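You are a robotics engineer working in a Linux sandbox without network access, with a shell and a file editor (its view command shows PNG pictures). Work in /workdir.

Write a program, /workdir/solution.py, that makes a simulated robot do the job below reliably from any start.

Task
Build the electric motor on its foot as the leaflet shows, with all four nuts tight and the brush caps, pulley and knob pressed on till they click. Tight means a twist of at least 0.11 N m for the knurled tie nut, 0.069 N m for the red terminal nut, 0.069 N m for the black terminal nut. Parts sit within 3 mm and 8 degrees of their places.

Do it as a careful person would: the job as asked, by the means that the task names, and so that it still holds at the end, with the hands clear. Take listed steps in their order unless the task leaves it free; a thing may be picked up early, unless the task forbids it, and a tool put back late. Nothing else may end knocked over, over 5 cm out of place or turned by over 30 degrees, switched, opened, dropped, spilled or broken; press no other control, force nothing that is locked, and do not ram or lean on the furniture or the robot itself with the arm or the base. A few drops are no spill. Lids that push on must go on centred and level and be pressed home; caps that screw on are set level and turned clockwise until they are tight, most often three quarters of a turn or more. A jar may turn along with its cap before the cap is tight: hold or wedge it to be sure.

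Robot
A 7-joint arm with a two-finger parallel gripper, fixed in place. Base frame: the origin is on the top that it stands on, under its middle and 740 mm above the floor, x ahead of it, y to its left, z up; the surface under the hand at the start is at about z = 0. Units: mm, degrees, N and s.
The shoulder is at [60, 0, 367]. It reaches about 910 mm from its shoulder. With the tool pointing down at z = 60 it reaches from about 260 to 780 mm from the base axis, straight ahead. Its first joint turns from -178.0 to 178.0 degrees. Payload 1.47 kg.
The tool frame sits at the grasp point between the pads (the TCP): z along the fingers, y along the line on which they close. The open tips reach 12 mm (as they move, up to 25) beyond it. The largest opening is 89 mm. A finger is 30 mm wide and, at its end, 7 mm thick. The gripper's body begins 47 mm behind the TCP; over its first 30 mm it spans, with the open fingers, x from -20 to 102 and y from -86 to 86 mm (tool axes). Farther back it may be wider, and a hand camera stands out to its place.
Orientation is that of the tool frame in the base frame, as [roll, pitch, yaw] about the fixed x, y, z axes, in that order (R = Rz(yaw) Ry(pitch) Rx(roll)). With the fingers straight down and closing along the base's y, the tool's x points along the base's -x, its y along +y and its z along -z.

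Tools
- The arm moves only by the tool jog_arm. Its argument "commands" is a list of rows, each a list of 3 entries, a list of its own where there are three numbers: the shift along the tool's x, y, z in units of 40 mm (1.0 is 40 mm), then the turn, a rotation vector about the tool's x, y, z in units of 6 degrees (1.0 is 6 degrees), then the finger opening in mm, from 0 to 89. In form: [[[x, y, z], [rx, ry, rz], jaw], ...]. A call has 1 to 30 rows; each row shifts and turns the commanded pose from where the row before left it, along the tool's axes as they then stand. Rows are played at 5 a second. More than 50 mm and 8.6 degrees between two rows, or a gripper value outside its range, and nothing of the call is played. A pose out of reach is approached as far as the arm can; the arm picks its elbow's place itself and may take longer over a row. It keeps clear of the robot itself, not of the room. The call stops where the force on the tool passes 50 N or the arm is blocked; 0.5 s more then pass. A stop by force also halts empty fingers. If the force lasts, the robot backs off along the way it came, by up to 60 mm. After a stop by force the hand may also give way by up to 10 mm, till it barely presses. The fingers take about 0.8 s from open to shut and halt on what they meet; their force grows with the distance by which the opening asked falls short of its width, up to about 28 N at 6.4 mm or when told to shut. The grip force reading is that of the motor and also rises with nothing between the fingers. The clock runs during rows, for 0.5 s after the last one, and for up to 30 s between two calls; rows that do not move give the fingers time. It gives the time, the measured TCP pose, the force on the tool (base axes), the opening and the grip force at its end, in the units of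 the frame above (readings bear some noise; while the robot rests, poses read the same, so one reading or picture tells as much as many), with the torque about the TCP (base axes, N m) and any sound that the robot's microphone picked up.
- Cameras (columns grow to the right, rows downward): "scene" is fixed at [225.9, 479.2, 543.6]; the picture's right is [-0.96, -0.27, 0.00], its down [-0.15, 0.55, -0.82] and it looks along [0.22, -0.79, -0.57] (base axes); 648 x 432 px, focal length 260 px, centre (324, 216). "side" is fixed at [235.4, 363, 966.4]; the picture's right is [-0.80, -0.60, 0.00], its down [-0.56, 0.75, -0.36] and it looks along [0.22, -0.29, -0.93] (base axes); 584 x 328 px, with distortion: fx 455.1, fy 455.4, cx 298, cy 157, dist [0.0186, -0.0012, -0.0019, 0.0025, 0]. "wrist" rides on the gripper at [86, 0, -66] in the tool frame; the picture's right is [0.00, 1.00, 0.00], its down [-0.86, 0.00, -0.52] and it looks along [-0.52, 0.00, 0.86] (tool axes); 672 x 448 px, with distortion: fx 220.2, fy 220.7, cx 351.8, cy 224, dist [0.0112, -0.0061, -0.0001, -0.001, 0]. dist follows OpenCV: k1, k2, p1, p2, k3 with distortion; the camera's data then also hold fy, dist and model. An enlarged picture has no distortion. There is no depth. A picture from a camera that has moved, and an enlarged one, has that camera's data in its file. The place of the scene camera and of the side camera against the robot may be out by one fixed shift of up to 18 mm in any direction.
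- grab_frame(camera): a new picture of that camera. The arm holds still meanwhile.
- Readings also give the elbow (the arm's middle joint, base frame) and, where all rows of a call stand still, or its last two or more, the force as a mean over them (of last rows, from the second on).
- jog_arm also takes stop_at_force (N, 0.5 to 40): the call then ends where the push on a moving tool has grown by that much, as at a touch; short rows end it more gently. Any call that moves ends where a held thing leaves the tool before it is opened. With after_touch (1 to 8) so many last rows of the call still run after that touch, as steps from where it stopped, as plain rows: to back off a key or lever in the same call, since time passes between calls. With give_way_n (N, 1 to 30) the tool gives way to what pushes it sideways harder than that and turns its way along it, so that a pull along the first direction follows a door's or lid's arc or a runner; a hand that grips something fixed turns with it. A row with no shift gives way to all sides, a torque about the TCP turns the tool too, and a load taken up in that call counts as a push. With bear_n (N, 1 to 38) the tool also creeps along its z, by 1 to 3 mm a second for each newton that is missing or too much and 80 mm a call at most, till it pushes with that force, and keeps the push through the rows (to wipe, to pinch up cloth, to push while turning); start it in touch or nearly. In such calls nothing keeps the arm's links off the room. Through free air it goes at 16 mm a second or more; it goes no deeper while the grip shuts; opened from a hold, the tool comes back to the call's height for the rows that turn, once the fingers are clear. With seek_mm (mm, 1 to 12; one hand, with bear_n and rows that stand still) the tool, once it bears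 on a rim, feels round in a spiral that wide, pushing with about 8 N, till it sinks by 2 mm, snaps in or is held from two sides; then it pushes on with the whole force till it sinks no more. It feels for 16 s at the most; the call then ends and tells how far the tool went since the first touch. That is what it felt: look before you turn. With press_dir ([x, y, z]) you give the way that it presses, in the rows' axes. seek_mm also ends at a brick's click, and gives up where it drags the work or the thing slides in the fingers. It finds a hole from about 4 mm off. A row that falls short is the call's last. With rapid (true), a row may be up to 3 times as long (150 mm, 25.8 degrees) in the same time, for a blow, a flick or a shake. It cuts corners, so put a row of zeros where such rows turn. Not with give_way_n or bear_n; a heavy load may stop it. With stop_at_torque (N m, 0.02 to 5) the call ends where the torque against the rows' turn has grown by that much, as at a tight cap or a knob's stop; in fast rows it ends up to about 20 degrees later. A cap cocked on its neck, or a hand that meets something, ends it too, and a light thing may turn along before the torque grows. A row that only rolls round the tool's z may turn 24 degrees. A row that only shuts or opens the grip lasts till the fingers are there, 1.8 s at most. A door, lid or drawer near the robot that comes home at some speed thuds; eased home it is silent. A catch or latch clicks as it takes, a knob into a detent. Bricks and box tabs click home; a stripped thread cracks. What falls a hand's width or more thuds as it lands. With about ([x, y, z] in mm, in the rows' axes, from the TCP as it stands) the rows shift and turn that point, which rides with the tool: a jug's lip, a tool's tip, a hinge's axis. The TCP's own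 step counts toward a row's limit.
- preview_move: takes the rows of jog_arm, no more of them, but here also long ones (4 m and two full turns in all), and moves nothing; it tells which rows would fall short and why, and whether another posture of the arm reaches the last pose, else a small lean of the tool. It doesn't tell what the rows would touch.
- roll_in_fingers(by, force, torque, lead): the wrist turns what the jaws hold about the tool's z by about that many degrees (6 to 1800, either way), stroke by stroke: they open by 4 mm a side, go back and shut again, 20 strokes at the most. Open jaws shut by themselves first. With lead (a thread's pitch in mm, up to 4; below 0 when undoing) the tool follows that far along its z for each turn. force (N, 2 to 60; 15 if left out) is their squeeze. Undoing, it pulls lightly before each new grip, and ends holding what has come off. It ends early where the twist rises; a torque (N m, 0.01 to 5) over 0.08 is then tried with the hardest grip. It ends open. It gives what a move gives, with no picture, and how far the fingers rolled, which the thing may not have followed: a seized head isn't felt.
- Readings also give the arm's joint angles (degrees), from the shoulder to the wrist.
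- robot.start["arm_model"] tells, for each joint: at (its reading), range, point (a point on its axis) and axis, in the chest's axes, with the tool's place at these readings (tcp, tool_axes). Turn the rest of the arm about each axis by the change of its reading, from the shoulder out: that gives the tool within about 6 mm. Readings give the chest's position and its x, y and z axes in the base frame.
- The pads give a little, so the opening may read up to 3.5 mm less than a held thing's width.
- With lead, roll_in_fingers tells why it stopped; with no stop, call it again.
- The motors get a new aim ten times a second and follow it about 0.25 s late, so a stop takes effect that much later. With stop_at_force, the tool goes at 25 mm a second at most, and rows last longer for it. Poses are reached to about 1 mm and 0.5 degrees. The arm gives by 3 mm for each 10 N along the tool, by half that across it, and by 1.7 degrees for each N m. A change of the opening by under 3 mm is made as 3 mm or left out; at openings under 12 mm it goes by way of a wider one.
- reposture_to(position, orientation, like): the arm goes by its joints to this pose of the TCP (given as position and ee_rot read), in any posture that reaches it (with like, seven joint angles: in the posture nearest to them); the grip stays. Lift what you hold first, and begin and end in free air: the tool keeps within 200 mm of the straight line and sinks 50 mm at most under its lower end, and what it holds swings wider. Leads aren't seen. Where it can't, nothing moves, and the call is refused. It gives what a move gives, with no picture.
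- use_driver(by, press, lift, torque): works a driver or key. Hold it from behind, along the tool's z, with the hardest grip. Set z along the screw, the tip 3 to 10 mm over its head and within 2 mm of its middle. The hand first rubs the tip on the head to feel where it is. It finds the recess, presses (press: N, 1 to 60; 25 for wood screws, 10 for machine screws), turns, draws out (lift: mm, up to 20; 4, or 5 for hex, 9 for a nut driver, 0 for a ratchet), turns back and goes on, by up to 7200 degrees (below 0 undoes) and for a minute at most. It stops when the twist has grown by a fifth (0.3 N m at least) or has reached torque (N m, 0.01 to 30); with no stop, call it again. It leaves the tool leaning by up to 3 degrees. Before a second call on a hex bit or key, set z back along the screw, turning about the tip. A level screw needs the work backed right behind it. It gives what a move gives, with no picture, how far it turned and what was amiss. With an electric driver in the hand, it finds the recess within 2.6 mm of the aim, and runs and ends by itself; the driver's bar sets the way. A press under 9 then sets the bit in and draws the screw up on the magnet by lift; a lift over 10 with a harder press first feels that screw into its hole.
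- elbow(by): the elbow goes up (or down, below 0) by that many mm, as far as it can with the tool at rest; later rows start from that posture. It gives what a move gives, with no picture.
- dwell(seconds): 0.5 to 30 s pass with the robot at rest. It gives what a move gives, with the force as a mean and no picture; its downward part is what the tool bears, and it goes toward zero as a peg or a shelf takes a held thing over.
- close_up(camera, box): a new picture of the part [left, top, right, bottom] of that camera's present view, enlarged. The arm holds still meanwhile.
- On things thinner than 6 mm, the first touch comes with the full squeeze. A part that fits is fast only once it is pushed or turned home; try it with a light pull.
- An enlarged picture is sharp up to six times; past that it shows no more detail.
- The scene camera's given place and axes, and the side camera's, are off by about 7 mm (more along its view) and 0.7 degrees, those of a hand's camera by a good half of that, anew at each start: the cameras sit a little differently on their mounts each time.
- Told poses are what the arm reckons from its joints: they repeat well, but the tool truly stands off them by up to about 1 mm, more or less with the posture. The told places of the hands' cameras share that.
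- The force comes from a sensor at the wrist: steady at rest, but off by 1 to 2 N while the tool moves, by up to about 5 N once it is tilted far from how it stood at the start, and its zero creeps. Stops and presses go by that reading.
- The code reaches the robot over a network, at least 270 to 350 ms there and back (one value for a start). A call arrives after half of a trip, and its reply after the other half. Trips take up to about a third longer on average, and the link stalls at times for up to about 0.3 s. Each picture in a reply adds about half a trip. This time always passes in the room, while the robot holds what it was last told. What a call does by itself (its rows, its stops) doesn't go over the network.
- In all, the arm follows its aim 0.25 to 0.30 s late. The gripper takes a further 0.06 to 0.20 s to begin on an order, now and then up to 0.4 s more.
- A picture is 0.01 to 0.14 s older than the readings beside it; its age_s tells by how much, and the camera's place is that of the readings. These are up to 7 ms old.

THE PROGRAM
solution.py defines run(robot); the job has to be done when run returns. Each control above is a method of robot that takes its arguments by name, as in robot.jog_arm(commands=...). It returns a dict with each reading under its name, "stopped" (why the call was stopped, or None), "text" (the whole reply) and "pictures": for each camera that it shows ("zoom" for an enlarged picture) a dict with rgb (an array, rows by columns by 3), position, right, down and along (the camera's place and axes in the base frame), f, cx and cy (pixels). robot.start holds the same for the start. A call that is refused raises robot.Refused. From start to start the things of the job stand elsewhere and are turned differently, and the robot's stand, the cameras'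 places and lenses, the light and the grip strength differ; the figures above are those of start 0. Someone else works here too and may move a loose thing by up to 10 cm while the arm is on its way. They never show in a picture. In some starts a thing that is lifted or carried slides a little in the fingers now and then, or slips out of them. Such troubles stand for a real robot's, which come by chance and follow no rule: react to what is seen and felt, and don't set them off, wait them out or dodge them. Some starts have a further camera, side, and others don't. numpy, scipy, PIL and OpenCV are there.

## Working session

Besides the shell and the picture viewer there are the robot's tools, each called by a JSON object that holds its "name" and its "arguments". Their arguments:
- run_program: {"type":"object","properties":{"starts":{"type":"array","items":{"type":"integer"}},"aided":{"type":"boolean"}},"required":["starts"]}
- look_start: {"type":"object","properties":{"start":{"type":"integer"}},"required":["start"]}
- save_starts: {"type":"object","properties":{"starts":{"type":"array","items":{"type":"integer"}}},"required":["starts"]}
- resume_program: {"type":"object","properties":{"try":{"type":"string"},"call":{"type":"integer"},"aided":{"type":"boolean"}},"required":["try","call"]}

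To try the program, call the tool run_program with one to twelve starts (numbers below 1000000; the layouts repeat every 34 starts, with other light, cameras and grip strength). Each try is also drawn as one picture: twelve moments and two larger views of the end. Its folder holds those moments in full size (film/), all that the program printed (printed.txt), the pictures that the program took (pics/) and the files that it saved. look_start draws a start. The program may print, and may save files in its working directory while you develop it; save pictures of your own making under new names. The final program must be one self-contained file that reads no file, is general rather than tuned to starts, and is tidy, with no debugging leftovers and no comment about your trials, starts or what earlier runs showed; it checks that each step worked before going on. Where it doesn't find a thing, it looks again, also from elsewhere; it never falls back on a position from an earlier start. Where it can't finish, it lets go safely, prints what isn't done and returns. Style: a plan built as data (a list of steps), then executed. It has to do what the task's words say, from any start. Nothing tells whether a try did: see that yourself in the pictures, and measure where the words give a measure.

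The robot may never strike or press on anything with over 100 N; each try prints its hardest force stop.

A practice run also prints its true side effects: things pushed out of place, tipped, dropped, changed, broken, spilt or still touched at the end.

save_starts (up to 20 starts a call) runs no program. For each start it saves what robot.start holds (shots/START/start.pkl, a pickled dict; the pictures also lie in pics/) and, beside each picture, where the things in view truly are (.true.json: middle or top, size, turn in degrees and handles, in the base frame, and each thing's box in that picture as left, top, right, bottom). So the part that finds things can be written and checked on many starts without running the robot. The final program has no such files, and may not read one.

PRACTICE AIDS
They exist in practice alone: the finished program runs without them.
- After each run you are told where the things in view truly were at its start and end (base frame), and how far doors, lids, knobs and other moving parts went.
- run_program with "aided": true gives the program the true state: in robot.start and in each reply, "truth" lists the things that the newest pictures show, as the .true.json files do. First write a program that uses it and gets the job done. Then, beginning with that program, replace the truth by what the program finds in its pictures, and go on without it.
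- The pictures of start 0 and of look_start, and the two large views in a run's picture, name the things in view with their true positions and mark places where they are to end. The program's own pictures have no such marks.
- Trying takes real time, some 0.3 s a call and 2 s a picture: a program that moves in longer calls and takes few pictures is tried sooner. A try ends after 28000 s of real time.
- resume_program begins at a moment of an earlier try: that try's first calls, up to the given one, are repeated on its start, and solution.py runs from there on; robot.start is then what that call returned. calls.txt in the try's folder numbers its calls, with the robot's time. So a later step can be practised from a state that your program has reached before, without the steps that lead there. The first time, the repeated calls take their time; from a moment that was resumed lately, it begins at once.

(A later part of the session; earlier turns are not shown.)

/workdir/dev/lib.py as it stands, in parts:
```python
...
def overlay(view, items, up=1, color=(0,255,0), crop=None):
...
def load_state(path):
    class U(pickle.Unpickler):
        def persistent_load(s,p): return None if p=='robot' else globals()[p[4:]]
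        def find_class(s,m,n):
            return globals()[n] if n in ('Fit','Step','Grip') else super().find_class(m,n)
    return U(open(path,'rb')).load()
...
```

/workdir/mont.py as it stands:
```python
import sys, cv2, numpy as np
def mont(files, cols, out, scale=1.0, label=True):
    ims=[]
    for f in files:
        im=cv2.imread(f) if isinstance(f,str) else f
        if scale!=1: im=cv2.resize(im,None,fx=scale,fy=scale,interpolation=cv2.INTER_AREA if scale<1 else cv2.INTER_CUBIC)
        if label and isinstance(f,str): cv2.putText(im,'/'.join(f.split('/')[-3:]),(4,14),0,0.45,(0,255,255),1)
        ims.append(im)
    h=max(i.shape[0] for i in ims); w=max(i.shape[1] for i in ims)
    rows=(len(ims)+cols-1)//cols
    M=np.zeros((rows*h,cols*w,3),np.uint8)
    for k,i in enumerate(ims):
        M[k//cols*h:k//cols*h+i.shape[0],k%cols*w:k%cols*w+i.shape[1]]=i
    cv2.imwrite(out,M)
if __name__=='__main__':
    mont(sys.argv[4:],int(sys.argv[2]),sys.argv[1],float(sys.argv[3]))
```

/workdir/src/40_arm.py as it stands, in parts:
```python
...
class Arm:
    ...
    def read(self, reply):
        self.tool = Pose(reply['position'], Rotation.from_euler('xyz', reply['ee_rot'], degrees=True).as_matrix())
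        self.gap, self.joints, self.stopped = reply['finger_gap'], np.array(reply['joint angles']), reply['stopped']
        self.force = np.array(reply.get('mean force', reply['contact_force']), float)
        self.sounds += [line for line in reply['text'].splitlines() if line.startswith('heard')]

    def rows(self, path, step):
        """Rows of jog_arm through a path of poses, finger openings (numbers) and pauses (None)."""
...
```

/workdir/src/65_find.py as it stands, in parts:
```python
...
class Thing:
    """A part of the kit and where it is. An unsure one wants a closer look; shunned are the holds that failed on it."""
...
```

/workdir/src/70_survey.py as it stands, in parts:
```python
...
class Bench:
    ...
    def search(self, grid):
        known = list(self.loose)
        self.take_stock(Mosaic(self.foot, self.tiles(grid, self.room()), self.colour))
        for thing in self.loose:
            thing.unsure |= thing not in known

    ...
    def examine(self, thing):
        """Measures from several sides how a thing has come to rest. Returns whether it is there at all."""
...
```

```bash
cd /workdir; grep -n -E "TROUBLE|EXAMINE|grip |SAB" runs/040_start147/trace.txt | tail -22 | cut -c1-220; grep -n -i -B2 -A1 "robot's body" runs/040_start147/calls_full.txt | head -12 | cut -c1-700; cat dev/k1.py
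```

```text
112:#610 t1097   EXAMINE brass spacer True o070 views 3 clarity 0.62 at [-338.97  168.02    6.82] lean 90.0 was [-338.86  167.24    6.82] 90.0 paint 0.84
113:#610 t1097   grip brass spacer at [-339.  168.    7.] tilt 90 lean 36 world 54 twist -2 margin 12 touch 4.75 PARK [-340.  160.    4.] tilt 0 fall 3.71
119:#620 t1115 TROUBLE the fingers did not close on it in close_on pick set_part [-346.  142.   58.] 5.7 None
121:#650 t1164   EXAMINE brass spacer True o074 views 3 clarity 0.62 at [-339.25  167.7     6.82] lean 90.0 was [-338.96  167.36    6.82] 90.0 paint 0.85
122:#650 t1164   grip brass spacer at [-339.  168.    7.] tilt 90 lean 36 world 54 twist -1 margin 12 touch 4.75 PARK [-340.  160.    4.] tilt 0 fall 3.71
128:#660 t1182 TROUBLE the fingers did not close on it in close_on pick set_part [-345.  141.   58.] 6.1 None
130:#690 t1233   EXAMINE brass spacer True o078 views 3 clarity 0.64 at [-338.95  167.79    6.82] lean 90.0 was [-338.83  167.16    6.82] 90.0 paint 0.8
131:#690 t1233   grip brass spacer at [-339.  168.    7.] tilt 90 lean 36 world 54 twist -2 margin 12 touch 4.75 PARK [-340.  160.    4.] tilt 0 fall 3.71
137:#700 t1250 TROUBLE the fingers did not close on it in close_on pick set_part [-346.  142.   58.] 6.1 None
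139:#730 t1301   EXAMINE brass spacer True o082 views 3 clarity 0.63 at [-338.96  167.99    6.82] lean 90.0 was [-338.95  167.26    6.82] 90.0 paint 0.82
140:#730 t1301   grip brass spacer at [-339.  168.    7.] tilt 90 lean 36 world 54 twist -2 margin 12 touch 4.75 PARK [-340.  160.    4.] tilt 0 fall 3.71
146:#740 t1319 TROUBLE the fingers did not close on it in close_on pick set_part [-346.  141.   58.] 5.7 None
148:#770 t1368   EXAMINE brass spacer True o086 views 3 clarity 0.6 at [-339.22  167.54    6.82] lean 90.0 was [-339.18  167.24    6.82] 90.0 paint 0.89
149:#770 t1368   grip brass spacer at [-339.  168.    7.] tilt 90 lean 36 world 54 twist -1 margin 12 touch 4.75 PARK [-340.  160.    4.] tilt 0 fall 3.71
155:#780 t1386 TROUBLE the fingers did not close on it in close_on pick set_part [-346.  142.   58.] 5.3 None
157:#810 t1436   EXAMINE brass spacer True o090 views 3 clarity 0.61 at [-339.3   167.72    6.82] lean 90.0 was [-338.92  167.37    6.82] 90.0 paint 0.86
158:#810 t1436   grip brass spacer at [-339.  168.    7.] tilt 90 lean 36 world 54 twist 0 margin 12 touch 4.75 PARK [-340.  160.    4.] tilt 0 fall 3.71
164:#820 t1454 TROUBLE the fingers did not close on it in close_on pick set_part [-346.  142.   58.] 5.7 None
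166:#850 t1503   EXAMINE brass spacer True o094 views 3 clarity 0.6 at [-339.35  167.71    6.82] lean 90.0 was [-338.96  167.28    6.82] 90.0 paint 0.82
167:#850 t1503   grip brass spacer at [-339.  168.    7.] tilt 90 lean 36 world 54 twist -1 margin 12 touch 4.75 PARK [-340.  160.    4.] tilt 0 fall 3.71
173:#860 t1521 TROUBLE the fingers did not close on it in close_on pick set_part [-346.  142.   58.] 6.5 None
174:#862 t1526 TROUBLE the brass spacer could not be fitted in carry_out g _co2 [-346.  142.  181.] 6.5 None
812-   time: 838.1 | position: [154.8, 438.2, 63.4] | ee_rot: [179.9, -54.1, 75.8] | contact_force: [-0.5, 0.5, 0.7] | ft_torque: [-0.13, -0.02, -0.07] | finger_gap: 28.1 | gripper_force: 0.1 | joint angles: [78.7, 55.2, 0.9, 148.5, 3.4, -77.7, 0.7] | elbow: [112.1, 265.0, 491.0] | joints allow a turn about the tool's z of: [20.0, -90.0]
813-#456 jog_arm {'commands': 10, 'stop_at_force': 6}
814:   time: 839.5 | position: [154.9, 438.1, 57.4] | ee_rot: [179.8, -54.1, 75.8] | contact_force: [-0.5, 0.5, 0.6] | ft_torque: [-0.13, -0.02, -0.06] | finger_gap: 28.1 | gripper_force: 0.1 | joint angles: [78.7, 56.5, 1.0, 147.6, 3.4, -78.2, 0.6] | elbow: [113.0, 267.9, 485.0] | out of reach, approached as far as the arm can: row 3 (row 3: the arm would meet the robot's body; short by 4.0 mm and 0.0 degrees) | joints allow a turn about the tool's z of: [0.0, 0.0]
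815-#457 jog_arm {'commands': 3}
816:   time: 840.6 | position: [154.9, 438.0, 57.4] | ee_rot: [179.8, -54.1, 75.8] | contact_force: [-0.5, 0.3, 0.8] | ft_torque: [-0.12, -0.02, -0.06] | finger_gap: 28.1 | gripper_force: 0.1 | joint angles: [78.7, 56.5, 1.0, 147.6, 3.4, -78.2, 0.6] | elbow: [113.0, 267.9, 485.0] | out of reach, approached as far as the arm can: row 1 (row 1: the arm would meet the robot's body; short by 17.0 mm and 0.0 degrees) | joints allow a turn about the tool's z of: [0.0, 0.0]
817-#458 jog_arm {'commands': 3}
818:   time: 841.6 | position: [154.9, 438.0, 57.4] | ee_rot: [179.8, -54.1, 75.8] | contact_force: [-0.5, 0.4, 0.7] | ft_torque: [-0.12, -0.02, -0.06] | finger_gap: 28.1 | gripper_force: 0.0 | joint angles: [78.7, 56.5, 1.0, 147.6, 3.4, -78.2, 0.6] | elbow: [113.0, 267.9, 485.0] | out of reach, approached as far as the arm can: row 1 (row 1: the arm would meet the robot's body; short by 17.0 mm and 0.0 degrees) | joints allow a turn about the tool's z of: [0.0, 0.0]
819-#459 jog_arm {'commands': 3}
820:   time: 842.6 | position: [154.9, 438.0, 57.4] | ee_rot: [179.8, -54.1, 75.8] | contact_force: [-0.5, 0.4, 0.7] | ft_torque: [-0.12, -0.02, -0.07] | finger_gap: 28.1 | gripper_force: 0.2 | joint angles: [78.7, 56.5, 1.0, 147.6, 3.4, -78.2, 0.6] | elbow: [113.0, 267.9, 485.0] | out of reach, approached as far as the arm can: row 1 (row 1: the arm would meet the robot's body; short by 17.0 mm and 0.0 degrees) | joints allow a turn about the tool's z of: [0.0, 0.0]
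821-#460 jog_arm {'commands': 2}
--
884-   time: 904.8 | position: [154.1, 438.1, 63.5] | ee_rot: [-179.9, -54.0, 75.7] | contact_force: [-0.2, 0.5, 0.6] | ft_torque: [-0.13, 0.01, -0.04] | finger_gap: 28.1 | gripper_force: 0.1 | joint angles: [77.2, 55.1, 2.4, 148.6, 3.5, -77.6, -0.7] | elbow: [117.9, 263.9, 491.9] | joints allow a turn about the tool's z of: [20.0, -90.0]
exec(open('/workdir/dev/lib.py').read())
import re
L=load_state('runs/040_start147/state_0.pkl')['f'].linkage
ok=[];bad=[]
for p in glob.glob('runs/0[34]*/calls_full.txt'):
    for l in open(p):
        m=re.search(r'position: (\[.*?\]).*ee_rot: (\[.*?\]).*joint angles: (\[.*?\])',l)
        if not m: continue
        J=np.array(eval(m.group(3))); why=re.findall(r'\(row \d+: (.*?); short by ([\d.]+)',l)
        if why or J[3]>130: 
            w=L.place(J)[1][5]; e=(np.hypot(*(w-L.shoulder)[:2]),w[2],w[0],w[1],*J)
            (bad if why else ok).append((e,why[:1],p.split('/')[1]))
from collections import Counter
print(Counter(b[1][0][0] for b in bad))
seen=set()
for e,why,p in bad:
    k=(p,round(e[0]/20),round(e[1]/20),why[0][0])
    if k not in seen: seen.add(k); print(p,np.round(e).astype(int),why[0])
E=np.array([o[0] for o in ok])
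for z in range(100,700,40):
    s=E[(E[:,1]>=z)&(E[:,1]<z+40)]
    if len(s): print(z,len(s),np.round(s[s[:,0].argmin()]).astype(int),'maxJ4',s[:,7].max())
print(L.limits)
```

```bash
cd /workdir; grep -n -E "TROUBLE|EXAMINE|grip |SAB|stock" runs/040_start138/trace.txt | tail -24 | cut -c1-220; cat dev/e1.py dev/g3.py dev/lib.py; ls runs/040_start138/o | grep wheel | tr '\n' ' '
```

```text
391:#3246 t5860   grip switch wheel at [   5. -140.   12.] tilt 180 lean 120 world 60 twist -4 margin 12 touch 7.25 PARK [   3. -160.   16.] tilt 90 fall 0.76
394:#3252 t5883 TROUBLE the fingers met something in close_on pick set_part [  -8. -142.   37.] 28.8 stopped in row 9: the force on the tool changed by as much as was asked; the commanded pose now lies on the row's line,
395:#3270 t5912 stock missing [] low [('switch wheel', [5.0, -140.0, 12.0], 180)]
396:#3282 t5936   EXAMINE switch wheel True o299 views 3 clarity 0.43 at [   6.92 -143.27   12.35] lean 176.84 was [   5.05 -140.     12.  ] 180.0 paint 0.73
397:#3282 t5936   grip switch wheel at [   7. -143.   12.] tilt 177 lean 120 world 60 twist -26 margin 12 touch 6.75 PARK [   3. -159.   16.] tilt 90 fall 0.71
403:#3315 t6015   EXAMINE switch wheel False o305 views 3 clarity 0.14 at [   3.03 -159.47   15.46] lean 90.0 was [   3.03 -159.47   15.46] 90.0 paint 0.01
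404:#3331 t6045 stock missing ['switch wheel'] low []
405:#3411 t6148 stock missing [] low [('switch wheel', [-214.0, 145.0, 27.0], 90)]
406:#3423 t6179   EXAMINE switch wheel False o308 views 3 clarity 0.14 at [-214.37  144.53   27.42] lean 90.0 was [-214.37  144.53   27.42] 90.0 paint 0.52
407:#3439 t6206 stock missing [] low [('switch wheel', [-77.0, -25.0, 28.0], 90)]
408:#3451 t6234   EXAMINE switch wheel False o311 views 3 clarity 0.14 at [-76.94 -25.41  28.42] lean 90.0 was [-76.94 -25.41  28.42] 90.0 paint 0.01
409:#3467 t6263 stock missing [] low [('switch wheel', [3.0, -139.0, 0.0], 0)]
410:#3479 t6290   EXAMINE switch wheel True o314 views 3 clarity 0.43 at [   3.   -139.51   12.  ] lean 180.0 was [   3.22 -138.76    0.  ] 0.0 paint 0.75
411:#3479 t6290   grip switch wheel at [   3. -140.   12.] tilt 180 lean 120 world 60 twist -4 margin 12 touch 7.25 PARK [   3. -160.   16.] tilt 90 fall 0.76
414:#3485 t6314 TROUBLE the fingers met something in close_on pick set_part [ -12. -142.   37.] 27.2 stopped in row 9: the force on the tool changed by as much as was asked; the commanded pose now lies on the row's line,
415:#3503 t6344 stock missing [] low [('switch wheel', [2.0, -139.0, 12.0], 180)]
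416:#3515 t6367   EXAMINE switch wheel True o318 views 3 clarity 0.42 at [   2.64 -139.6    12.7 ] lean 173.27 was [   2.24 -139.46   12.  ] 180.0 paint 0.73
417:#3515 t6367   grip switch wheel at [   3. -140.   13.] tilt 173 lean 113 world 60 twist 21 margin 12 touch 8.0 PARK [   3. -159.   15.] tilt 90 fall 0.0
420:#3521 t6393 TROUBLE the fingers met something in close_on pick set_part [  -9. -148.   37.] 27.2 stopped in row 10: the force on the tool changed by as much as was asked; the commanded pose now lies on the row's line
421:#3539 t6421 stock missing [] low [('switch wheel', [3.0, -140.0, 13.0], 173)]
422:#3551 t6445   EXAMINE switch wheel True o322 views 3 clarity 0.43 at [   3.27 -139.26   12.32] lean 177.15 was [   2.6 -139.6   12.7] 173.27 paint 0.77
423:#3551 t6445   grip switch wheel at [   3. -139.   12.] tilt 177 lean 118 world 60 twist -21 margin 12 touch 7.25 PARK [   3. -160.   15.] tilt 90 fall 0.0
426:#3557 t6470 TROUBLE the fingers met something in close_on pick set_part [ -11. -137.   37.] 28.0 stopped in row 10: the force on the tool changed by as much as was asked; the commanded pose now lies on the row's line
427:#3559 t6475 TROUBLE the switch wheel could not be fitted in carry_out g _co2 [ -11. -138.  180.] 28.0 None
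exec(open('/workdir/dev/lib.py').read())
import time
ap=likeliest
for fn in sorted(sum([glob.glob(a) for a in sys.argv[1:]],[])):
    d=load_state(fn); b=Bench.__new__(Bench); th=Thing(d['thing'].kind,d['guess']); b.pictures_around=lambda t:d['views']
    sc=[s for s in d['screens'] if np.linalg.norm(s[0].p-d['guess'].p)>1]; b.screens=lambda t:sc
    L=[]; likeliest=lambda *a:(L.append(ap(*a)),L[-1])[1]
    t=time.time(); r=b.examine(th)
    print(fn[5:-4].replace('start','').replace('examine_',''),th.kind,r,'lean %d->%d'%(d['guess'].lean,th.pose.lean),'FLIP' if th.pose.R[:,2]@d['guess'].R[:,2]<0 else '','d',round(np.linalg.norm(th.middle-Thing(th.kind,d['guess']).middle),1),'low %.1f'%th.pose(skin_of(th.kind))[:,2].min(),'merit',[int(A.merit) for A in L],'cl',[round(float(A.clarity),2) for A in L],'%.0fs'%(time.time()-t),flush=True)
exec(open('/workdir/dev/lib.py').read())
import time
run,i=sys.argv[1],int(sys.argv[2]); f=load_state(f'runs/{run}/state_{i}.pkl')['f']; b=f.bench; L=f.linkage; step=PLAN[i]
if len(sys.argv)>3:
    d=load_state(f'runs/{run}/examine_{sys.argv[3]}.pkl'); th=d['thing']; b.loose=[t for t in b.loose if t.kind!=th.kind or np.linalg.norm(t.pose.p-th.pose.p)>60]+[th]
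else: th=min([t for t in b.loose if t.kind==step.part],key=lambda t:np.linalg.norm(t.pose.p-b.foot.p))
room=b.room(th); t=time.time(); print(choose_move(L,room,th,f.goals(step)),time.time()-t); t=time.time()
tool,shift=choose_slide(L,room,th,f.goals(step)); print(b.foot.inside(th.middle),b.foot.inside(tool.p),180-tool.lean,shift@b.foot.R,th.pose.R[:,2]@b.foot.R,time.time()-t)
import glob, pickle, sys, os
sys.path.insert(0,'/workdir')
for _f in sorted(glob.glob('/workdir/src/[0-8]*.py')): exec(compile(open(_f).read(),_f,'exec'))
from mont import mont
def overlay(view, items, up=1, color=(0,255,0), crop=None):
    im=cv2.resize(view.rgb,None,fx=up,fy=up,interpolation=cv2.INTER_CUBIC)[:,:,::-1].copy()
    for it in items:
        pose,solids=it[:2]
        pts,n=view.edges(solids,pose,1.0 if up*view.scale(pose.p)>4 else 2.0)
        for u in (view.project(pose(pts))+.5)*up-.5: cv2.circle(im,tuple(np.round(u*8).astype(int)),5,it[2] if len(it)>2 else color,-1,cv2.LINE_AA,3)
    if crop is not None:
        u=((view.project(crop[0])+.5)*up).astype(int); h=crop[1]; im=cv2.copyMakeBorder(im,h,h,h,h,0)[max(0,u[1]):max(0,u[1])+2*h,max(0,u[0]):max(0,u[0])+2*h]
    return im
def ortho(view,pose,half,res,step=5):
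    gx=np.arange(-half[0],half[0]+1e-6,res); gy=np.arange(half[1],-half[1]-1e-6,-res); X,Y=np.meshgrid(gx,gy)
    im=view.sample(view.project(pose(np.stack([X,Y,0*X],-1))))[:,:,::-1].copy()
    if step:
      for x in np.arange(-(half[0]//step)*step,half[0],step):
        u=int(round((x+half[0])/res)); im[::4,u]=(0,255,255) if x else (0,0,255); cv2.putText(im,'%d'%x,(u+1,10),0,.35,(255,255,0),1)
      for y in np.arange(-(half[1]//step)*step,half[1],step):
        v=min(int(round((half[1]-y)/res)),im.shape[0]-1); im[v,::4]=(0,255,255) if y else (0,0,255); cv2.putText(im,'%d'%y,(1,v-1),0,.35,(255,255,0),1)
    return im
def shape_fit(views, make, x0, reaches=(1.5,1,.6,.4,.3), sig=None, step=.6):
    """make(x)->(pose,solids). numeric fit of any parameters by distance to re-sampled edges"""
    x=np.array(x0,float); x0=x.copy()
    for reach in reaches:
        pose,solids=make(x); obs=[]
        for v in views:
            pts,n=v.edges(solids,pose,step)
            if not len(pts): continue
            px=v.project(pose(pts)); sc=v.scale(pose.p); off,st=v.find_edges(px,n,max(1.5,reach*sc)); 
            J=[]
            for i in range(len(x)):
                y=x.copy(); y[i]+=.002; p2,s2=make(y); eye=p2.inside(v.eye)
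                q=np.vstack([e[0] for s in s2 for e in s.edges(eye,step)])
                from scipy.spatial import cKDTree
                d,k=cKDTree(q).query(pts); j=((v.project(p2(q[k]))-px)*n).sum(1)/.002; j[d>.02]=0; J.append(j)
            obs.append((np.stack(J,1)/sc,off/sc,st))
        J=np.vstack([o[0] for o in obs]); r=np.hstack([o[1] for o in obs]); st=np.hstack([o[2] for o in obs]); m=np.zeros(len(x)); t=np.clip(st/.1,0,1)**2
        for _ in range(10):
            w=t/(1+((r-J@m)/(reach/3))**2)**1.5; m=np.linalg.solve(J.T@(J*w[:,None])+.05*np.eye(len(x)),J.T@(w*r))
        x+=m
    return x, np.median(np.abs(r-J@m))
np.set_printoptions(precision=2,suppress=True,linewidth=160)
import json
def load_pic(path):
    d=json.load(open(path[:-4]+'.json')); d=d.get('camera',d) if isinstance(d.get('camera'),dict) else d
    d['rgb']=cv2.imread(path)[:,:,::-1].copy(); return d
def load_run(run):
    L=pickle.load(open(f'/workdir/runs/{run}/log.pkl','rb')); files=sorted(glob.glob(f'/workdir/runs/{run}/pics/*.png')); pics=[load_pic(f) for f in files]
    mount=Pose(*L['mount']); foot=Pose(*L['foot'])
    for e in L['log']:
        k=[i for i,p in enumerate(pics) if np.allclose(p['position'],e['pos'],atol=.2) and np.allclose([p['cx']-.5,p['cy']-.5],e['c'],atol=.3)]
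        e['file']=files[k[0]]; e['tool']=Pose(*e['tool']); e['view']=View(pics[k[0]],mount,[(e['tool'],hand_solids(e['gap']))])
    return L['log'],foot,mount
def truth_of(n):
    th={}
    for f in glob.glob(f'/workdir/shots/{n%34}/pics/*.true.json'):
        for t in json.load(open(f))['things']: th[(t['name'],tuple(t['centre']))]=t
    return list(th.values())
class FakeRobot:
    def __init__(s,n): s.start=pickle.load(open(f'/workdir/shots/{n}/start.pkl','rb'))
def load_state(path):
    class U(pickle.Unpickler):
        def persistent_load(s,p): return None if p=='robot' else globals()[p[4:]]
        def find_class(s,m,n):
            return globals()[n] if n in ('Fit','Step','Grip') else super().find_class(m,n)
    return U(open(path,'rb')).load()
Thing.grip=None
def wrist_view(f,path,gap):
    v=View(load_pic(path),f.bench.eye.mount); tool=v.told*f.bench.eye.seat.inverse(); v.screens=[(tool,hand_solids(gap))]; return v,tool
def stock_views(run,n):
    d=load_state(f'/workdir/runs/{run}/stock_{n}.pkl'); P=[]
    for f in sorted(glob.glob(f'/workdir/runs/{run}/pics/*zoom.png'),key=lambda f:int(f.split('/')[-1].split('_')[0])):
        j=json.load(open(f[:-4]+'.json')); P.append((f,j.get('camera',j) if isinstance(j.get('camera'),dict) else j))
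    V=[]
    for p,c,s in d['views']:
        f=min(P,key=lambda e:np.abs(np.subtract(e[1]['position'],p)).sum()+np.abs(np.subtract([e[1]['cx']-.5,e[1]['cy']-.5],c)).sum())[0]
        V.append(View(load_pic(f),d['mount'],s)); V[-1].file=f
    return d,V
195_switch_wheel_examine.jpg 196_switch_wheel_examine.jpg 197_switch_wheel_examine.jpg 198_switch_wheel_pick.jpg 199_switch_wheel_pick.jpg 200_switch_wheel_examine.jpg 201_switch_wheel_examine.jpg 202_switch_wheel_examine.jpg 203_switch_wheel_examine.jpg 204_switch_wheel_examine.jpg 205_switch_wheel_examine.jpg 206_switch_wheel_examine.jpg 207_switch_wheel_examine.jpg 208_switch_wheel_examine.jpg 209_switch_wheel_examine.jpg 210_switch_wheel_examine.jpg 211_switch_wheel_examine.jpg 212_switch_wheel_examine.jpg 213_switch_wheel_examine.jpg 214_switch_wheel_examine.jpg 215_switch_wheel_examine.jpg 216_switch_wheel_examine.jpg 217_switch_wheel_examine.jpg 218_switch_wheel_examine.jpg 219_switch_wheel_examine.jpg 220_switch_wheel_examine.jpg 221_switch_wheel_pick.jpg 222_switch_wheel_examine.jpg 223_switch_wheel_examine.jpg 224_switch_wheel_examine.jpg 225_switch_wheel_pick.jpg 226_switch_wheel_pick.jpg 227_switch_wheel_carry.jpg 228_switch_wheel_examine.jpg 229_switch_wheel_examine.jpg 230_switch_wheel_examine.jpg 231_switch_wheel_examine.jpg 232_switch_wheel_examine.jpg 233_switch_wheel_examine.jpg 234_switch_wheel_examine.jpg 235_switch_wheel_examine.jpg 236_switch_wheel_examine.jpg 237_switch_wheel_examine.jpg 238_switch_wheel_examine.jpg 239_switch_wheel_examine.jpg 240_switch_wheel_examine.jpg 241_switch_wheel_examine.jpg 242_switch_wheel_examine.jpg 243_switch_wheel_examine.jpg 244_switch_wheel_examine.jpg 245_switch_wheel_examine.jpg 246_switch_wheel_examine.jpg 247_switch_wheel_examine.jpg 248_switch_wheel_examine.jpg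 249_switch_wheel_examine.jpg 250_switch_wheel_examine.jpg 251_switch_wheel_examine.jpg 252_switch_wheel_examine.jpg 253_switch_wheel_examine.jpg 254_switch_wheel_examine.jpg 255_switch_wheel_examine.jpg 256_switch_wheel_examine.jpg 257_switch_wheel_examine.jpg 258_switch_wheel_examine.jpg 259_switch_wheel_examine.jpg 260_switch_wheel_examine.jpg 261_switch_wheel_examine.jpg 262_switch_wheel_examine.jpg 263_switch_wheel_examine.jpg 264_switch_wheel_examine.jpg 265_switch_wheel_examine.jpg 266_switch_wheel_examine.jpg 267_switch_wheel_pick.jpg 268_switch_wheel_examine.jpg 269_switch_wheel_examine.jpg 270_switch_wheel_examine.jpg 271_switch_wheel_pick.jpg 272_switch_wheel_examine.jpg 273_switch_wheel_examine.jpg 274_switch_wheel_examine.jpg 275_switch_wheel_examine.jpg 276_switch_wheel_examine.jpg 277_switch_wheel_examine.jpg 278_switch_wheel_examine.jpg 279_switch_wheel_examine.jpg 280_switch_wheel_examine.jpg 281_switch_wheel_examine.jpg 282_switch_wheel_examine.jpg 283_switch_wheel_examine.jpg 284_switch_wheel_examine.jpg 285_switch_wheel_examine.jpg 286_switch_wheel_examine.jpg 287_switch_wheel_examine.jpg 288_switch_wheel_examine.jpg 289_switch_wheel_examine.jpg 290_switch_wheel_examine.jpg 291_switch_wheel_examine.jpg 292_switch_wheel_examine.jpg 293_switch_wheel_examine.jpg 294_switch_wheel_examine.jpg 295_switch_wheel_examine.jpg 296_switch_wheel_pick.jpg 297_switch_wheel_examine.jpg 298_switch_wheel_examine.jpg 299_switch_wheel_examine.jpg 300_switch_wheel_pick.jpg 301_switch_wheel_pick.jpg 302_switch_wheel_carry.jpg 303_switch_wheel_examine.jpg 304_switch_wheel_examine.jpg 305_switch_wheel_examine.jpg 306_switch_wheel_examine.jpg 307_switch_wheel_examine.jpg 308_switch_wheel_examine.jpg 309_switch_wheel_examine.jpg 310_switch_wheel_examine.jpg 311_switch_wheel_examine.jpg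 312_switch_wheel_examine.jpg 313_switch_wheel_examine.jpg 314_switch_wheel_examine.jpg 315_switch_wheel_pick.jpg 316_switch_wheel_examine.jpg 317_switch_wheel_examine.jpg 318_switch_wheel_examine.jpg 319_switch_wheel_pick.jpg 320_switch_wheel_examine.jpg 321_switch_wheel_examine.jpg 322_switch_wheel_examine.jpg 323_switch_wheel_pick.jpg 
```

```bash
cd /workdir; cat > dev/v1.py <<'E'
exec(open('/workdir/dev/lib.py').read())
# v1.py half examine.pkl... : crops without overlay (top) of the views
h=int(sys.argv[1]); rows=[]
for fn in sys.argv[2:]:
    d=load_state(fn); th=d['thing']; th=Thing(th.kind,th.pose)
    r=[overlay(v,[th.body] if os.environ.get('O') else [],1,crop=(th.middle,h)) for v in d['views']]
    r+= [np.zeros_like(r[0])]*(3-len(r)); rows.append(np.hstack(r))
cv2.imwrite('v/a.png',np.vstack(rows))
E
python3 dev/v1.py 190 runs/040_start138/examine_{197,314,322}.pkl
```

```text
(no output)
```

View /workdir/v/a.png

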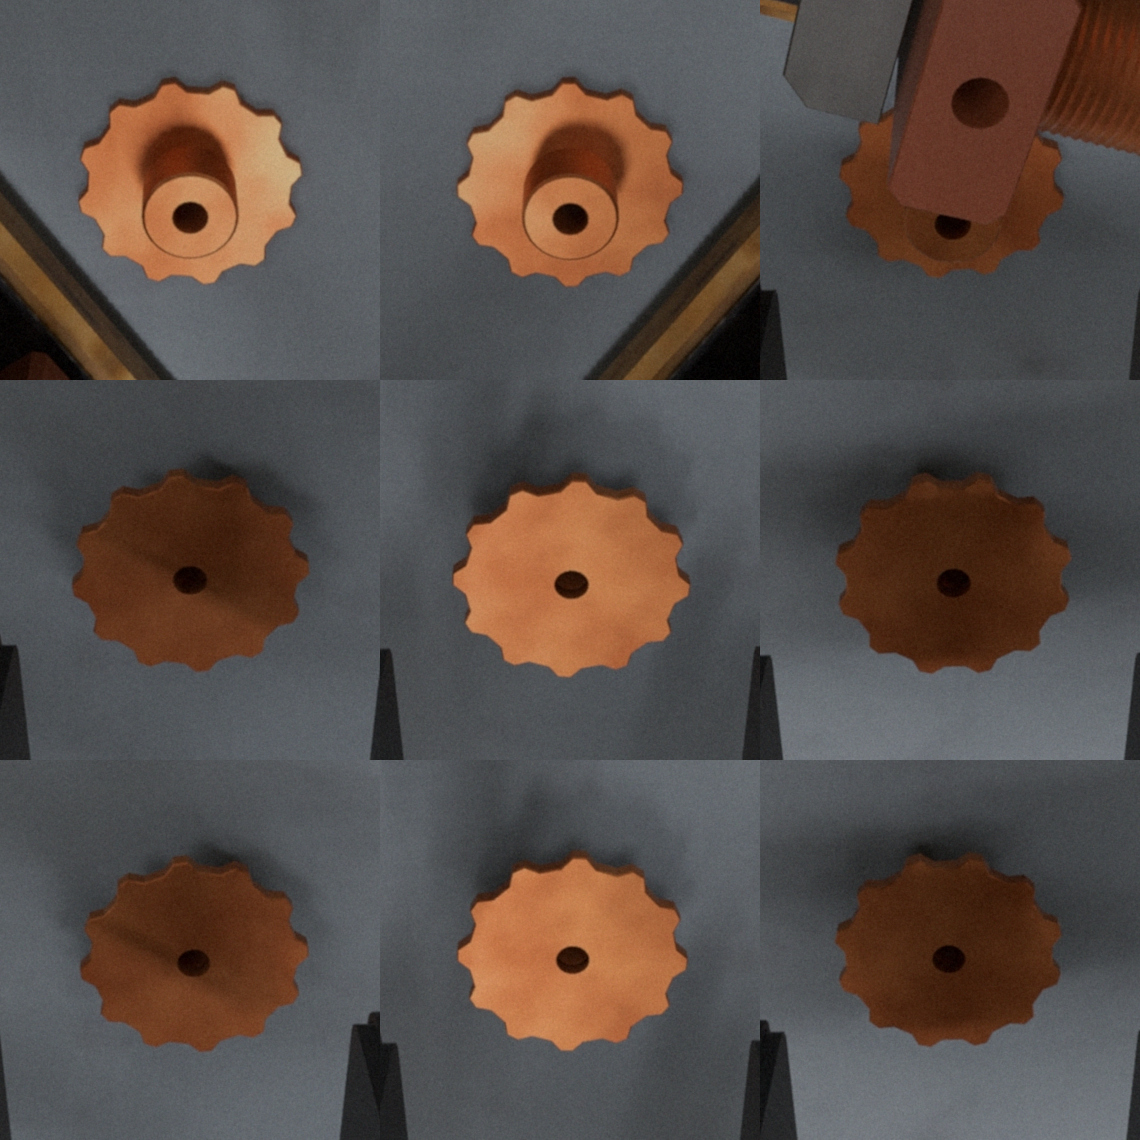

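```bash
cd /workdir; sed -n '/STEP 17/,$p' runs/040_start138/trace.txt | head -42 | cut -c1-200
```

```text
#1542 t2976 STEP 17 switch wheel sounds 
#1554 t2997   EXAMINE switch wheel True o197 views 3 clarity 0.62 at [14.39 83.71  0.  ] lean 0.0 was [14.42 83.45  0.  ] 0.0 paint 0.85
#1554 t2997   grip switch wheel at [14. 84.  0.] tilt 0 lean 0 world 0 twist 54 margin 6 touch 8.0
#1558 t3011   fit pick o198 sup 0.58 n 242 d [0.14 0.32 0.  ] [0. 0. 0.]
#1562 t3017   fit pick o199 sup 0.57 n 113 d [-0.06  0.09  0.  ] [0. 0. 0.]
#1567 t3028 SAB drop switch wheel [ 46. -37. 133.]
#1567 t3028 TROUBLE the arm was held up on its way in _carry2 insert set_part [ 45. -37. 162.] 6.0 None
#1585 t3052 stock missing [] low [('switch wheel', [-177.0, 132.0, 27.0], 90)]
#1597 t3078   EXAMINE switch wheel False o202 views 3 clarity 0.14 at [-177.49  131.73   27.42] lean 90.0 was [-177.49  131.73   27.42] 90.0 paint 0.28
#1613 t3105 stock missing ['switch wheel'] low []
#1693 t3206 stock missing [] low [('switch wheel', [-210.0, 151.0, 15.0], 90)]
#1705 t3239   EXAMINE switch wheel False o205 views 3 clarity 0.12 at [-209.79  150.58   15.42] lean 90.0 was [-209.79  150.58   15.42] 90.0 paint 0.39
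#1721 t3266 stock missing [] low [('switch wheel', [-77.0, -39.0, 28.0], 90)]
#1733 t3292   EXAMINE switch wheel False o208 views 3 clarity 0.21 at [-76.85 -38.88  28.42] lean 90.0 was [-76.85 -38.88  28.42] 90.0 paint 0.19
#1749 t3323 stock missing [] low [('switch wheel', [78.0, 30.0, 15.0], 90)]
#1761 t3349   EXAMINE switch wheel False o211 views 3 clarity 0.22 at [78.12 30.45 15.42] lean 90.0 was [78.12 30.45 15.42] 90.0 paint 0.33
#1777 t3380 stock missing [] low [('switch wheel', [-177.0, 136.0, 27.0], 90)]
#1789 t3405   EXAMINE switch wheel False o214 views 3 clarity 0.12 at [-176.57  135.75   27.42] lean 90.0 was [-176.57  135.75   27.42] 90.0 paint 0.39
#1805 t3432 stock missing ['switch wheel'] low []
#1885 t3537 stock missing [] low [('switch wheel', [-310.0, 66.0, 15.0], 90)]
#1897 t3569   EXAMINE switch wheel False o217 views 3 clarity 0.14 at [-309.62   66.43   15.42] lean 90.0 was [-309.62   66.43   15.42] 90.0 paint 0.39
#1913 t3595 stock missing ['switch wheel'] low []
#1913 t3595 TROUBLE it is not to be seen in locate set_part carry_out [-211.   41.  330.] 88.8 None
#1995 t3703 stock missing [] low [('switch wheel', [131.0, -73.0, 0.0], 0)]
#2007 t3735   EXAMINE switch wheel True o220 views 3 clarity 0.45 at [130.77 -72.01  12.  ] lean 180.0 was [131.19 -72.85   0.  ] 0.0 paint 0.76
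#2007 t3735   grip switch wheel at [131. -72.  12.] tilt 180 lean 120 world 60 twist 54 margin 12 touch 7.25 PARK [   3. -160.   16.] tilt 90 fall 0.76
#2011 t3756   fit pick o221 sup 0.52 n 41 d [-0.12 -0.5   0.  ] [0. 0. 0.]
#2013 t3761    play {'stop_at_force': 6} part [126.82 -85.81  37.1 ] F [1.5 0.9 0.7] gap 28.0 stopped in row 9: the force  
#2013 t3761 TROUBLE the fingers met something in close_on pick set_part [127. -86.  37.] 28.0 stopped in row 9: the force on the tool changed by as much as was asked; the commanded pose now lies on th
#2031 t3789 stock missing [] low [('switch wheel', [131.0, -72.0, 12.0], 180)]
#2043 t3812   EXAMINE switch wheel True o224 views 3 clarity 0.44 at [131.39 -72.43  12.68] lean 173.43 was [131.04 -72.45  12.  ] 180.0 paint 0.74
#2043 t3812   grip switch wheel at [131. -72.  13.] tilt 173 lean 120 world 54 twist 16 margin 12 touch 7.25 PARK [   3. -159.   16.] tilt 90 fall 0.97
#2047 t3830   fit pick o225 sup 0.46 n 42 d [-0.15 -0.51  0.  ] [0. 0. 0.]
#2050 t3838    play {'stop_at_force': 3} part [121.66 -78.81  27.7 ] F [1.3 0.7 0.1] gap 27.2 stopped in row 9: the force  
#2053 t3842   fit pick o226 sup 0.35 n 15 d [ 0.39 -0.07  0.  ] [0. 0. 0.]
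#2058 t3851   gauge carry switch wheel o227 rise -15.5 clarity 0.58 SLIDE
#2060 t3857    play {'stop_at_force': 3} part [   2.6  -159.38   12.08] F [ 0.3  0.9 -1.3] gap 12.0 None 
#2075 t3880   EXAMINE switch wheel False o230 views 3 clarity 0.14 at [   3.03 -159.47   15.46] lean 90.0 was [   3.03 -159.47   15.46] 90.0 paint 0.01
#2091 t3909 stock missing ['switch wheel'] low []
#2171 t4011 stock missing [] low [('switch wheel', [-190.0, 145.0, 15.0], 90)]
#2183 t4043   EXAMINE switch wheel False o233 views 3 clarity 0.17 at [-189.66  145.39   15.42] lean 90.0 was [-189.66  145.39   15.42] 90.0 paint 0.32
#2199 t4070 stock missing ['switch wheel'] low []
```

```bash
cd /workdir; for r in 144 163; do sed -n '/STEP 6/,/STEP 7/p' runs/040_start$r/trace.txt | grep -E "TROUBLE|EXAMINE|grip |SAB|stock|gauge" | head -22 | cut -c1-200; echo; done
```

```text
#781 t1520   grip armature at [-227.  235.    0.] tilt 0 lean 0 world 0 twist 4 margin 12 touch 30.25
#794 t1549 SAB drop armature [  0.   1. 154.]
#794 t1549 TROUBLE the arm was held up on its way in _carry2 insert set_part [  1.  -0. 231.] 0.0 None
#808 t1572   EXAMINE armature True o093 views 3 clarity 0.57 at [32.33  0.51 29.74] lean 93.55 was [ 0.45  0.59 16.  ] 0.28 paint 0.66
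#808 t1572   grip none armature [32.  1. 30.]
#808 t1572 TROUBLE there is no room to take it in choose_slide slide_out set_part [  1.  -0. 157.] 40.0 None
#826 t1607 stock missing [] low [('armature', [-22.0, 10.0, 62.0], 90)]
#838 t1639   EXAMINE armature False o096 views 3 clarity 0.22 at [-22.36  10.05  61.92] lean 90.0 was [-22.36  10.05  61.92] 90.0 paint 0.62
#854 t1670 stock missing [] low [('armature', [89.0, -37.0, 18.0], 90)]
#866 t1703   EXAMINE armature False o099 views 3 clarity 0.16 at [ 88.87 -37.15  17.92] lean 90.0 was [ 88.87 -37.15  17.92] 90.0 paint 0.41
#882 t1735 stock missing [] low [('armature', [46.0, -84.0, 18.0], 90)]
#894 t1767   EXAMINE armature False o102 views 3 clarity 0.13 at [ 46.09 -83.93  17.92] lean 90.0 was [ 46.09 -83.93  17.92] 90.0 paint 0.77
#910 t1797 stock missing [] low [('armature', [94.0, -52.0, 18.0], 90)]
#922 t1828   EXAMINE armature False o105 views 3 clarity 0.14 at [ 93.81 -52.19  17.92] lean 90.0 was [ 93.81 -52.19  17.92] 90.0 paint 0.44
#938 t1860 stock missing [] low [('armature', [85.0, -53.0, 18.0], 90)]
#950 t1893   EXAMINE armature False o108 views 3 clarity 0.13 at [ 84.55 -52.5   17.92] lean 90.0 was [ 84.55 -52.5   17.92] 90.0 paint 0.6
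#966 t1922 stock missing [] low [('armature', [-21.0, 5.0, 62.0], 90)]
#978 t1952   EXAMINE armature False o111 views 3 clarity 0.27 at [-20.77   4.61  61.92] lean 90.0 was [-20.77   4.61  61.92] 90.0 paint 0.64
#994 t1983 stock missing [] low [('armature', [77.0, -56.0, 1.0], 35)]
#1006 t2013   EXAMINE armature False o114 views 3 clarity 0.16 at [ 77.19 -55.55   1.14] lean 35.0 was [ 77.19 -55.55   1.14] 35.0 paint 0.75
#1022 t2042 stock missing [] low [('armature', [28.0, -12.0, 62.0], 90)]
#1034 t2072   EXAMINE armature False o117 views 3 clarity 0.24 at [ 28.44 -12.19  61.92] lean 90.0 was [ 28.44 -12.19  61.92] 90.0 paint 0.63

#425 t839   grip armature at [-280.  -94.    0.] tilt 0 lean 10 world 10 twist 0 margin 12 touch 30.25
#438 t865 SAB drop armature [-1. -0. 91.]
#438 t865 TROUBLE the arm was held up on its way in _carry2 insert set_part [  2.   2. 167.] 0.0 None
#452 t888   EXAMINE armature False o057 views 3 clarity 0.22 at [-1.34 -0.02 16.  ] lean 0.22 was [-1.34 -0.02 16.  ] 0.22 paint 0.5
#468 t923 stock missing [] low [('tie nut', [-23.0, -167.0, 0.0], 0), ('armature', [90.0, -48.0, 18.0], 90)]
#480 t957   EXAMINE armature False o060 views 3 clarity 0.16 at [ 89.76 -48.46  17.92] lean 90.0 was [ 89.76 -48.46  17.92] 90.0 paint 0.75
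#496 t988 stock missing [] low [('tie nut', [-23.0, -167.0, 0.0], 0), ('armature', [48.0, -84.0, 18.0], 90)]
#508 t1020   EXAMINE armature False o063 views 3 clarity 0.13 at [ 47.65 -84.19  17.92] lean 90.0 was [ 47.65 -84.19  17.92] 90.0 paint 0.85
#524 t1053 stock missing [] low [('tie nut', [-23.0, -167.0, 0.0], 0), ('armature', [83.0, -52.0, 18.0], 90)]
#536 t1086   EXAMINE armature False o066 views 3 clarity 0.18 at [ 82.69 -52.09  17.92] lean 90.0 was [ 82.69 -52.09  17.92] 90.0 paint 0.52
#552 t1119 stock missing [] low [('tie nut', [-23.0, -167.0, 0.0], 0), ('armature', [86.0, -53.0, 18.0], 90)]
#564 t1152   EXAMINE armature False o069 views 3 clarity 0.14 at [ 85.69 -52.88  17.92] lean 90.0 was [ 85.69 -52.88  17.92] 90.0 paint 0.42
#580 t1186 stock missing [] low [('tie nut', [-23.0, -167.0, 0.0], 0), ('armature', [-4.0, 10.0, 45.0], 35)]
#592 t1218   EXAMINE armature False o072 views 3 clarity 0.19 at [-3.69  9.66 45.14] lean 35.0 was [-3.69  9.66 45.14] 35.0 paint 0.8
#608 t1250 stock missing [] low [('tie nut', [-23.0, -167.0, 0.0], 0), ('armature', [78.0, -53.0, 1.0], 35)]
#620 t1281   EXAMINE armature False o075 views 3 clarity 0.15 at [ 78.25 -53.33   1.14] lean 35.0 was [ 78.25 -53.33   1.14] 35.0 paint 0.79
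#636 t1311 stock missing [] low [('tie nut', [-23.0, -167.0, 0.0], 0), ('armature', [6.0, 13.0, 45.0], 35)]
#648 t1343   EXAMINE armature False o078 views 3 clarity 0.16 at [ 5.96 13.   45.14] lean 35.0 was [ 5.96 13.   45.14] 35.0 paint 0.7
#648 t1343 TROUBLE it is not to be seen in locate set_part carry_out [  6.  -6. 171.] 39.7 None
#666 t1374 stock missing [] low [('tie nut', [-23.0, -167.0, 0.0], 0), ('armature', [16.0, 68.0, 18.0], 90)]
#678 t1407   EXAMINE armature True o081 views 3 clarity 0.79 at [11.46 60.5  18.07] lean 74.5 was [16.2  68.25 17.92] 90.0 paint 0.14
#678 t1407   grip none armature [11. 60. 18.]
```

```bash
cd /workdir; O=1 python3 dev/v1.py 220 runs/040_start144/examine_093.pkl runs/040_start163/examine_057.pkl
```

```text
(no output)
```

View /workdir/v/a.png

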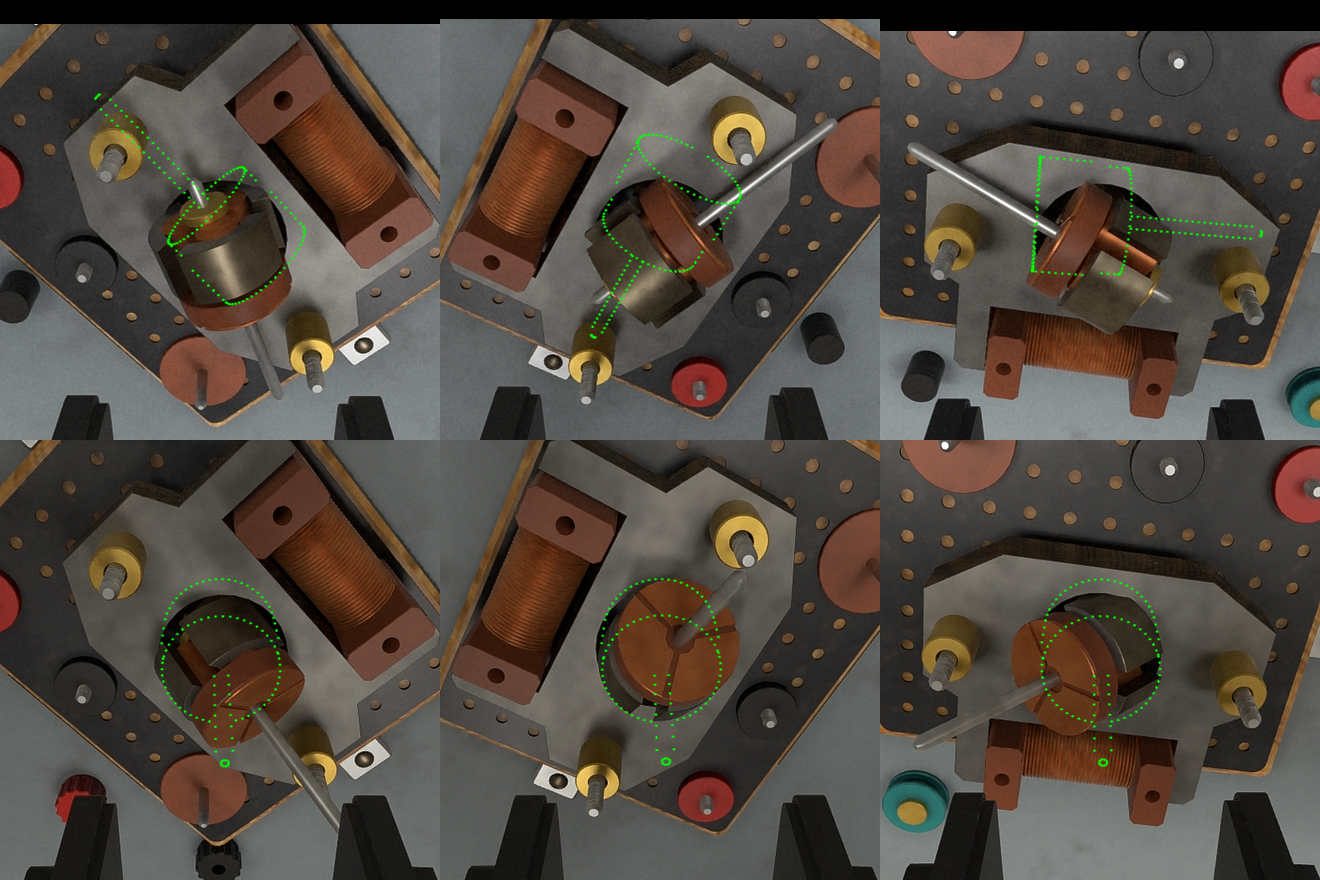

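```bash
cd /workdir; cat > dev/s2.py <<'E'
import re,glob,sys,collections
n=0;N=0
for f in sorted(sum((glob.glob('runs/%s/trace.txt'%g) for g in sys.argv[1:]),[])):
    L=open(f).readlines()
    if any('SAB' in l for l in L) or not any('STEP 0' in l for l in L): continue
    N+=1
    for i,l in enumerate(L):
        m=re.search(r'STEP (\d+) (.*) sounds',l)
        if m: kind=m.group(2)
        g=re.search(r'grip .* at (\[.*?\])',l)
        if g: at=g.group(1)
        if 'TROUBLE' in l and ('left' in l or 'slipped' in l or 'held up' in l or 'leaves' in l) and (' carry ' in l or 'mind_hold' in l or 'come up' in l):
            e=next((x for x in L[i:] if 'EXAMINE '+kind+' True' in x),'')
            print(f[5:17],kind,'from',at,re.search(r' in (\w+)',l[l.index('TROUBLE'):].replace('in row','')).group(1),re.search(r'\[.*?\]',l).group(0),'->',*(re.search(r'at (\[.*?\]) lean (\S+)',e).groups() if e else '?')); n+=1
print(n,N)
E
python3 dev/s2.py '02[6-9]_*' '03*' | sed -E 's/ +/ /g'
```

```text
028_start34/ carbon brush from [-206. 110. 4.] go [-200. 106. 147.] -> ?
028_start48/ brush cap from [ 108. -209. 0.] swing [ 76. -123. 147.] -> [ 245.26 -107.14 0. ] 0.0
028_start50/ field core from [ -5. -234. 0.] go [ -5. -233. 113.] -> [ -8.64 -236.41 0. ] 0.0
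029_start45/ steel spacer from [-330. -61. 0.] pick [ 37. -116. 38.] -> ?
029_start49/ steel spacer from [-330. -61. 0.] swing [-131. 234. 216.] -> ?
029_start51/ steel spacer from [-330. -61. 0.] swing [ 277. -134. 93.] -> ?
030_start51/ steel spacer from [-330. -61. 0.] go [ 14. -255. 180.] -> ?
031_start69/ steel spacer from [-279. 100. 0.] swing [-276. 100. 145.] -> [-285.63 115.46 0. ] 0.0
031_start69/ tie nut from [ 173. -135. 0.] swing [ 91. -38. 125.] -> [ 89.83 -40.16 0. ] 0.0
031_start70/ steel spacer from [-344. 119. 0.] go [-344. 119. 121.] -> [-365.56 63.03 0. ] 0.0
031_start72/ field coil from [-193. -211. 0.] go [-186. -211. 145.] -> [-190.81 -196.96 0. ] 0.0
031_start72/ tie nut from [-76. 97. 0.] go [-76. 96. 45.] -> [-75.57 96.36 0. ] 0.0
031_start73/ tie nut from [292. -7. 0.] swing [ 42. -0. 122.] -> [ 91.22 142.17 0. ] 0.0
032_start78/ field coil from [-238. -240. 0.] go [-238. -239. 145.] -> [-215.17 -281.05 0. ] 0.0
032_start78/ carbon brush from [-199. 8. 4.] swing [-11. 24. 168.] -> [-48.33 26.19 17.02] 90.0
032_start80/ field coil from [-118. -247. 0.] swing [ -66. -195. 153.] -> [ -56.25 -171.07 12.08] 90.0
032_start81/ steel spacer from [-300. 129. 0.] mind_hold [-42. 1. 68.] -> [-42.33 -0.31 13.93] 0.0
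032_start81/ carbon brush from [-191. 113. 4.] go [-184. 117. 164.] -> [-48.43 9.05 65.48] 165.34
033_start87/ steel spacer from [ -1. -228. 0.] mind_hold [-42. -0. 54.] -> [-41.81 -0.07 13.57] 0.0
033_start87/ red nut from [286. -24. 0.] go [283. -24. 155.] -> [287.51 -23.33 0. ] 0.0
033_start88/ steel spacer from [-398. 178. 0.] swing [-156. 147. 160.] -> [-85.57 10.9 6.82] 90.0
033_start88/ field core from [-181. 22. 0.] swing [-154. 26. 122.] -> [-163.94 27. 0. ] 0.0
034_start91/ switch wheel from [ 244. -228. 0.] swing [119. -86. 108.] -> [ 148.57 -105.78 0. ] 0.0
034_start95/ armature from [-280. -94. 0.] go [-277. -91. 170.] -> [-278.61 -92.05 0. ] 0.0
034_start97/ brush plate from [233. 14. 9.] go [232. 13. 135.] -> [233.47 29.71 8.87] 0.0
034_start97/ brush plate from [233. 30. 9.] go [233. 30. 51.] -> [232. 28.9 8.91] 0.0
034_start97/ brush plate from [232. 29. 9.] mind_hold [ 0. 0. 121.] -> [-0.61 0.48 56.18] 0.9
034_start97/ brush plate from [-1. 0. 56.] mind_hold [-0. 2. 86.] -> [-0.48 0.38 59.87] 0.0
034_start97/ carbon brush from [-198. 96. 4.] swing [-122. 52. 177.] -> [-177.03 80.92 3. ] 90.0
039_start156 field coil from [-400. 160. 0.] swing [-212. 154. 126.] -> [-289.32 176.16 12.03] 90.0
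039_start156 field coil from [-359. 179. 0.] swing [-230. 168. 127.] -> [-274.9 154.48 12.02] 90.0
039_start156 carbon brush from [-244. 111. 4.] swing [-10. -11. 167.] -> [-142.1 2.39 2.91] 90.0
039_start98/ switch knob from [-195. -49. 0.] swing [ -9. -40. 147.] -> [-147.95 -92.63 7.93] 90.0
039_start99/ brush cap from [ 145. -145. 0.] swing [ 44. -61. 176.] -> [ 81.67 -128.77 16.5 ] 180.0
34 57
```

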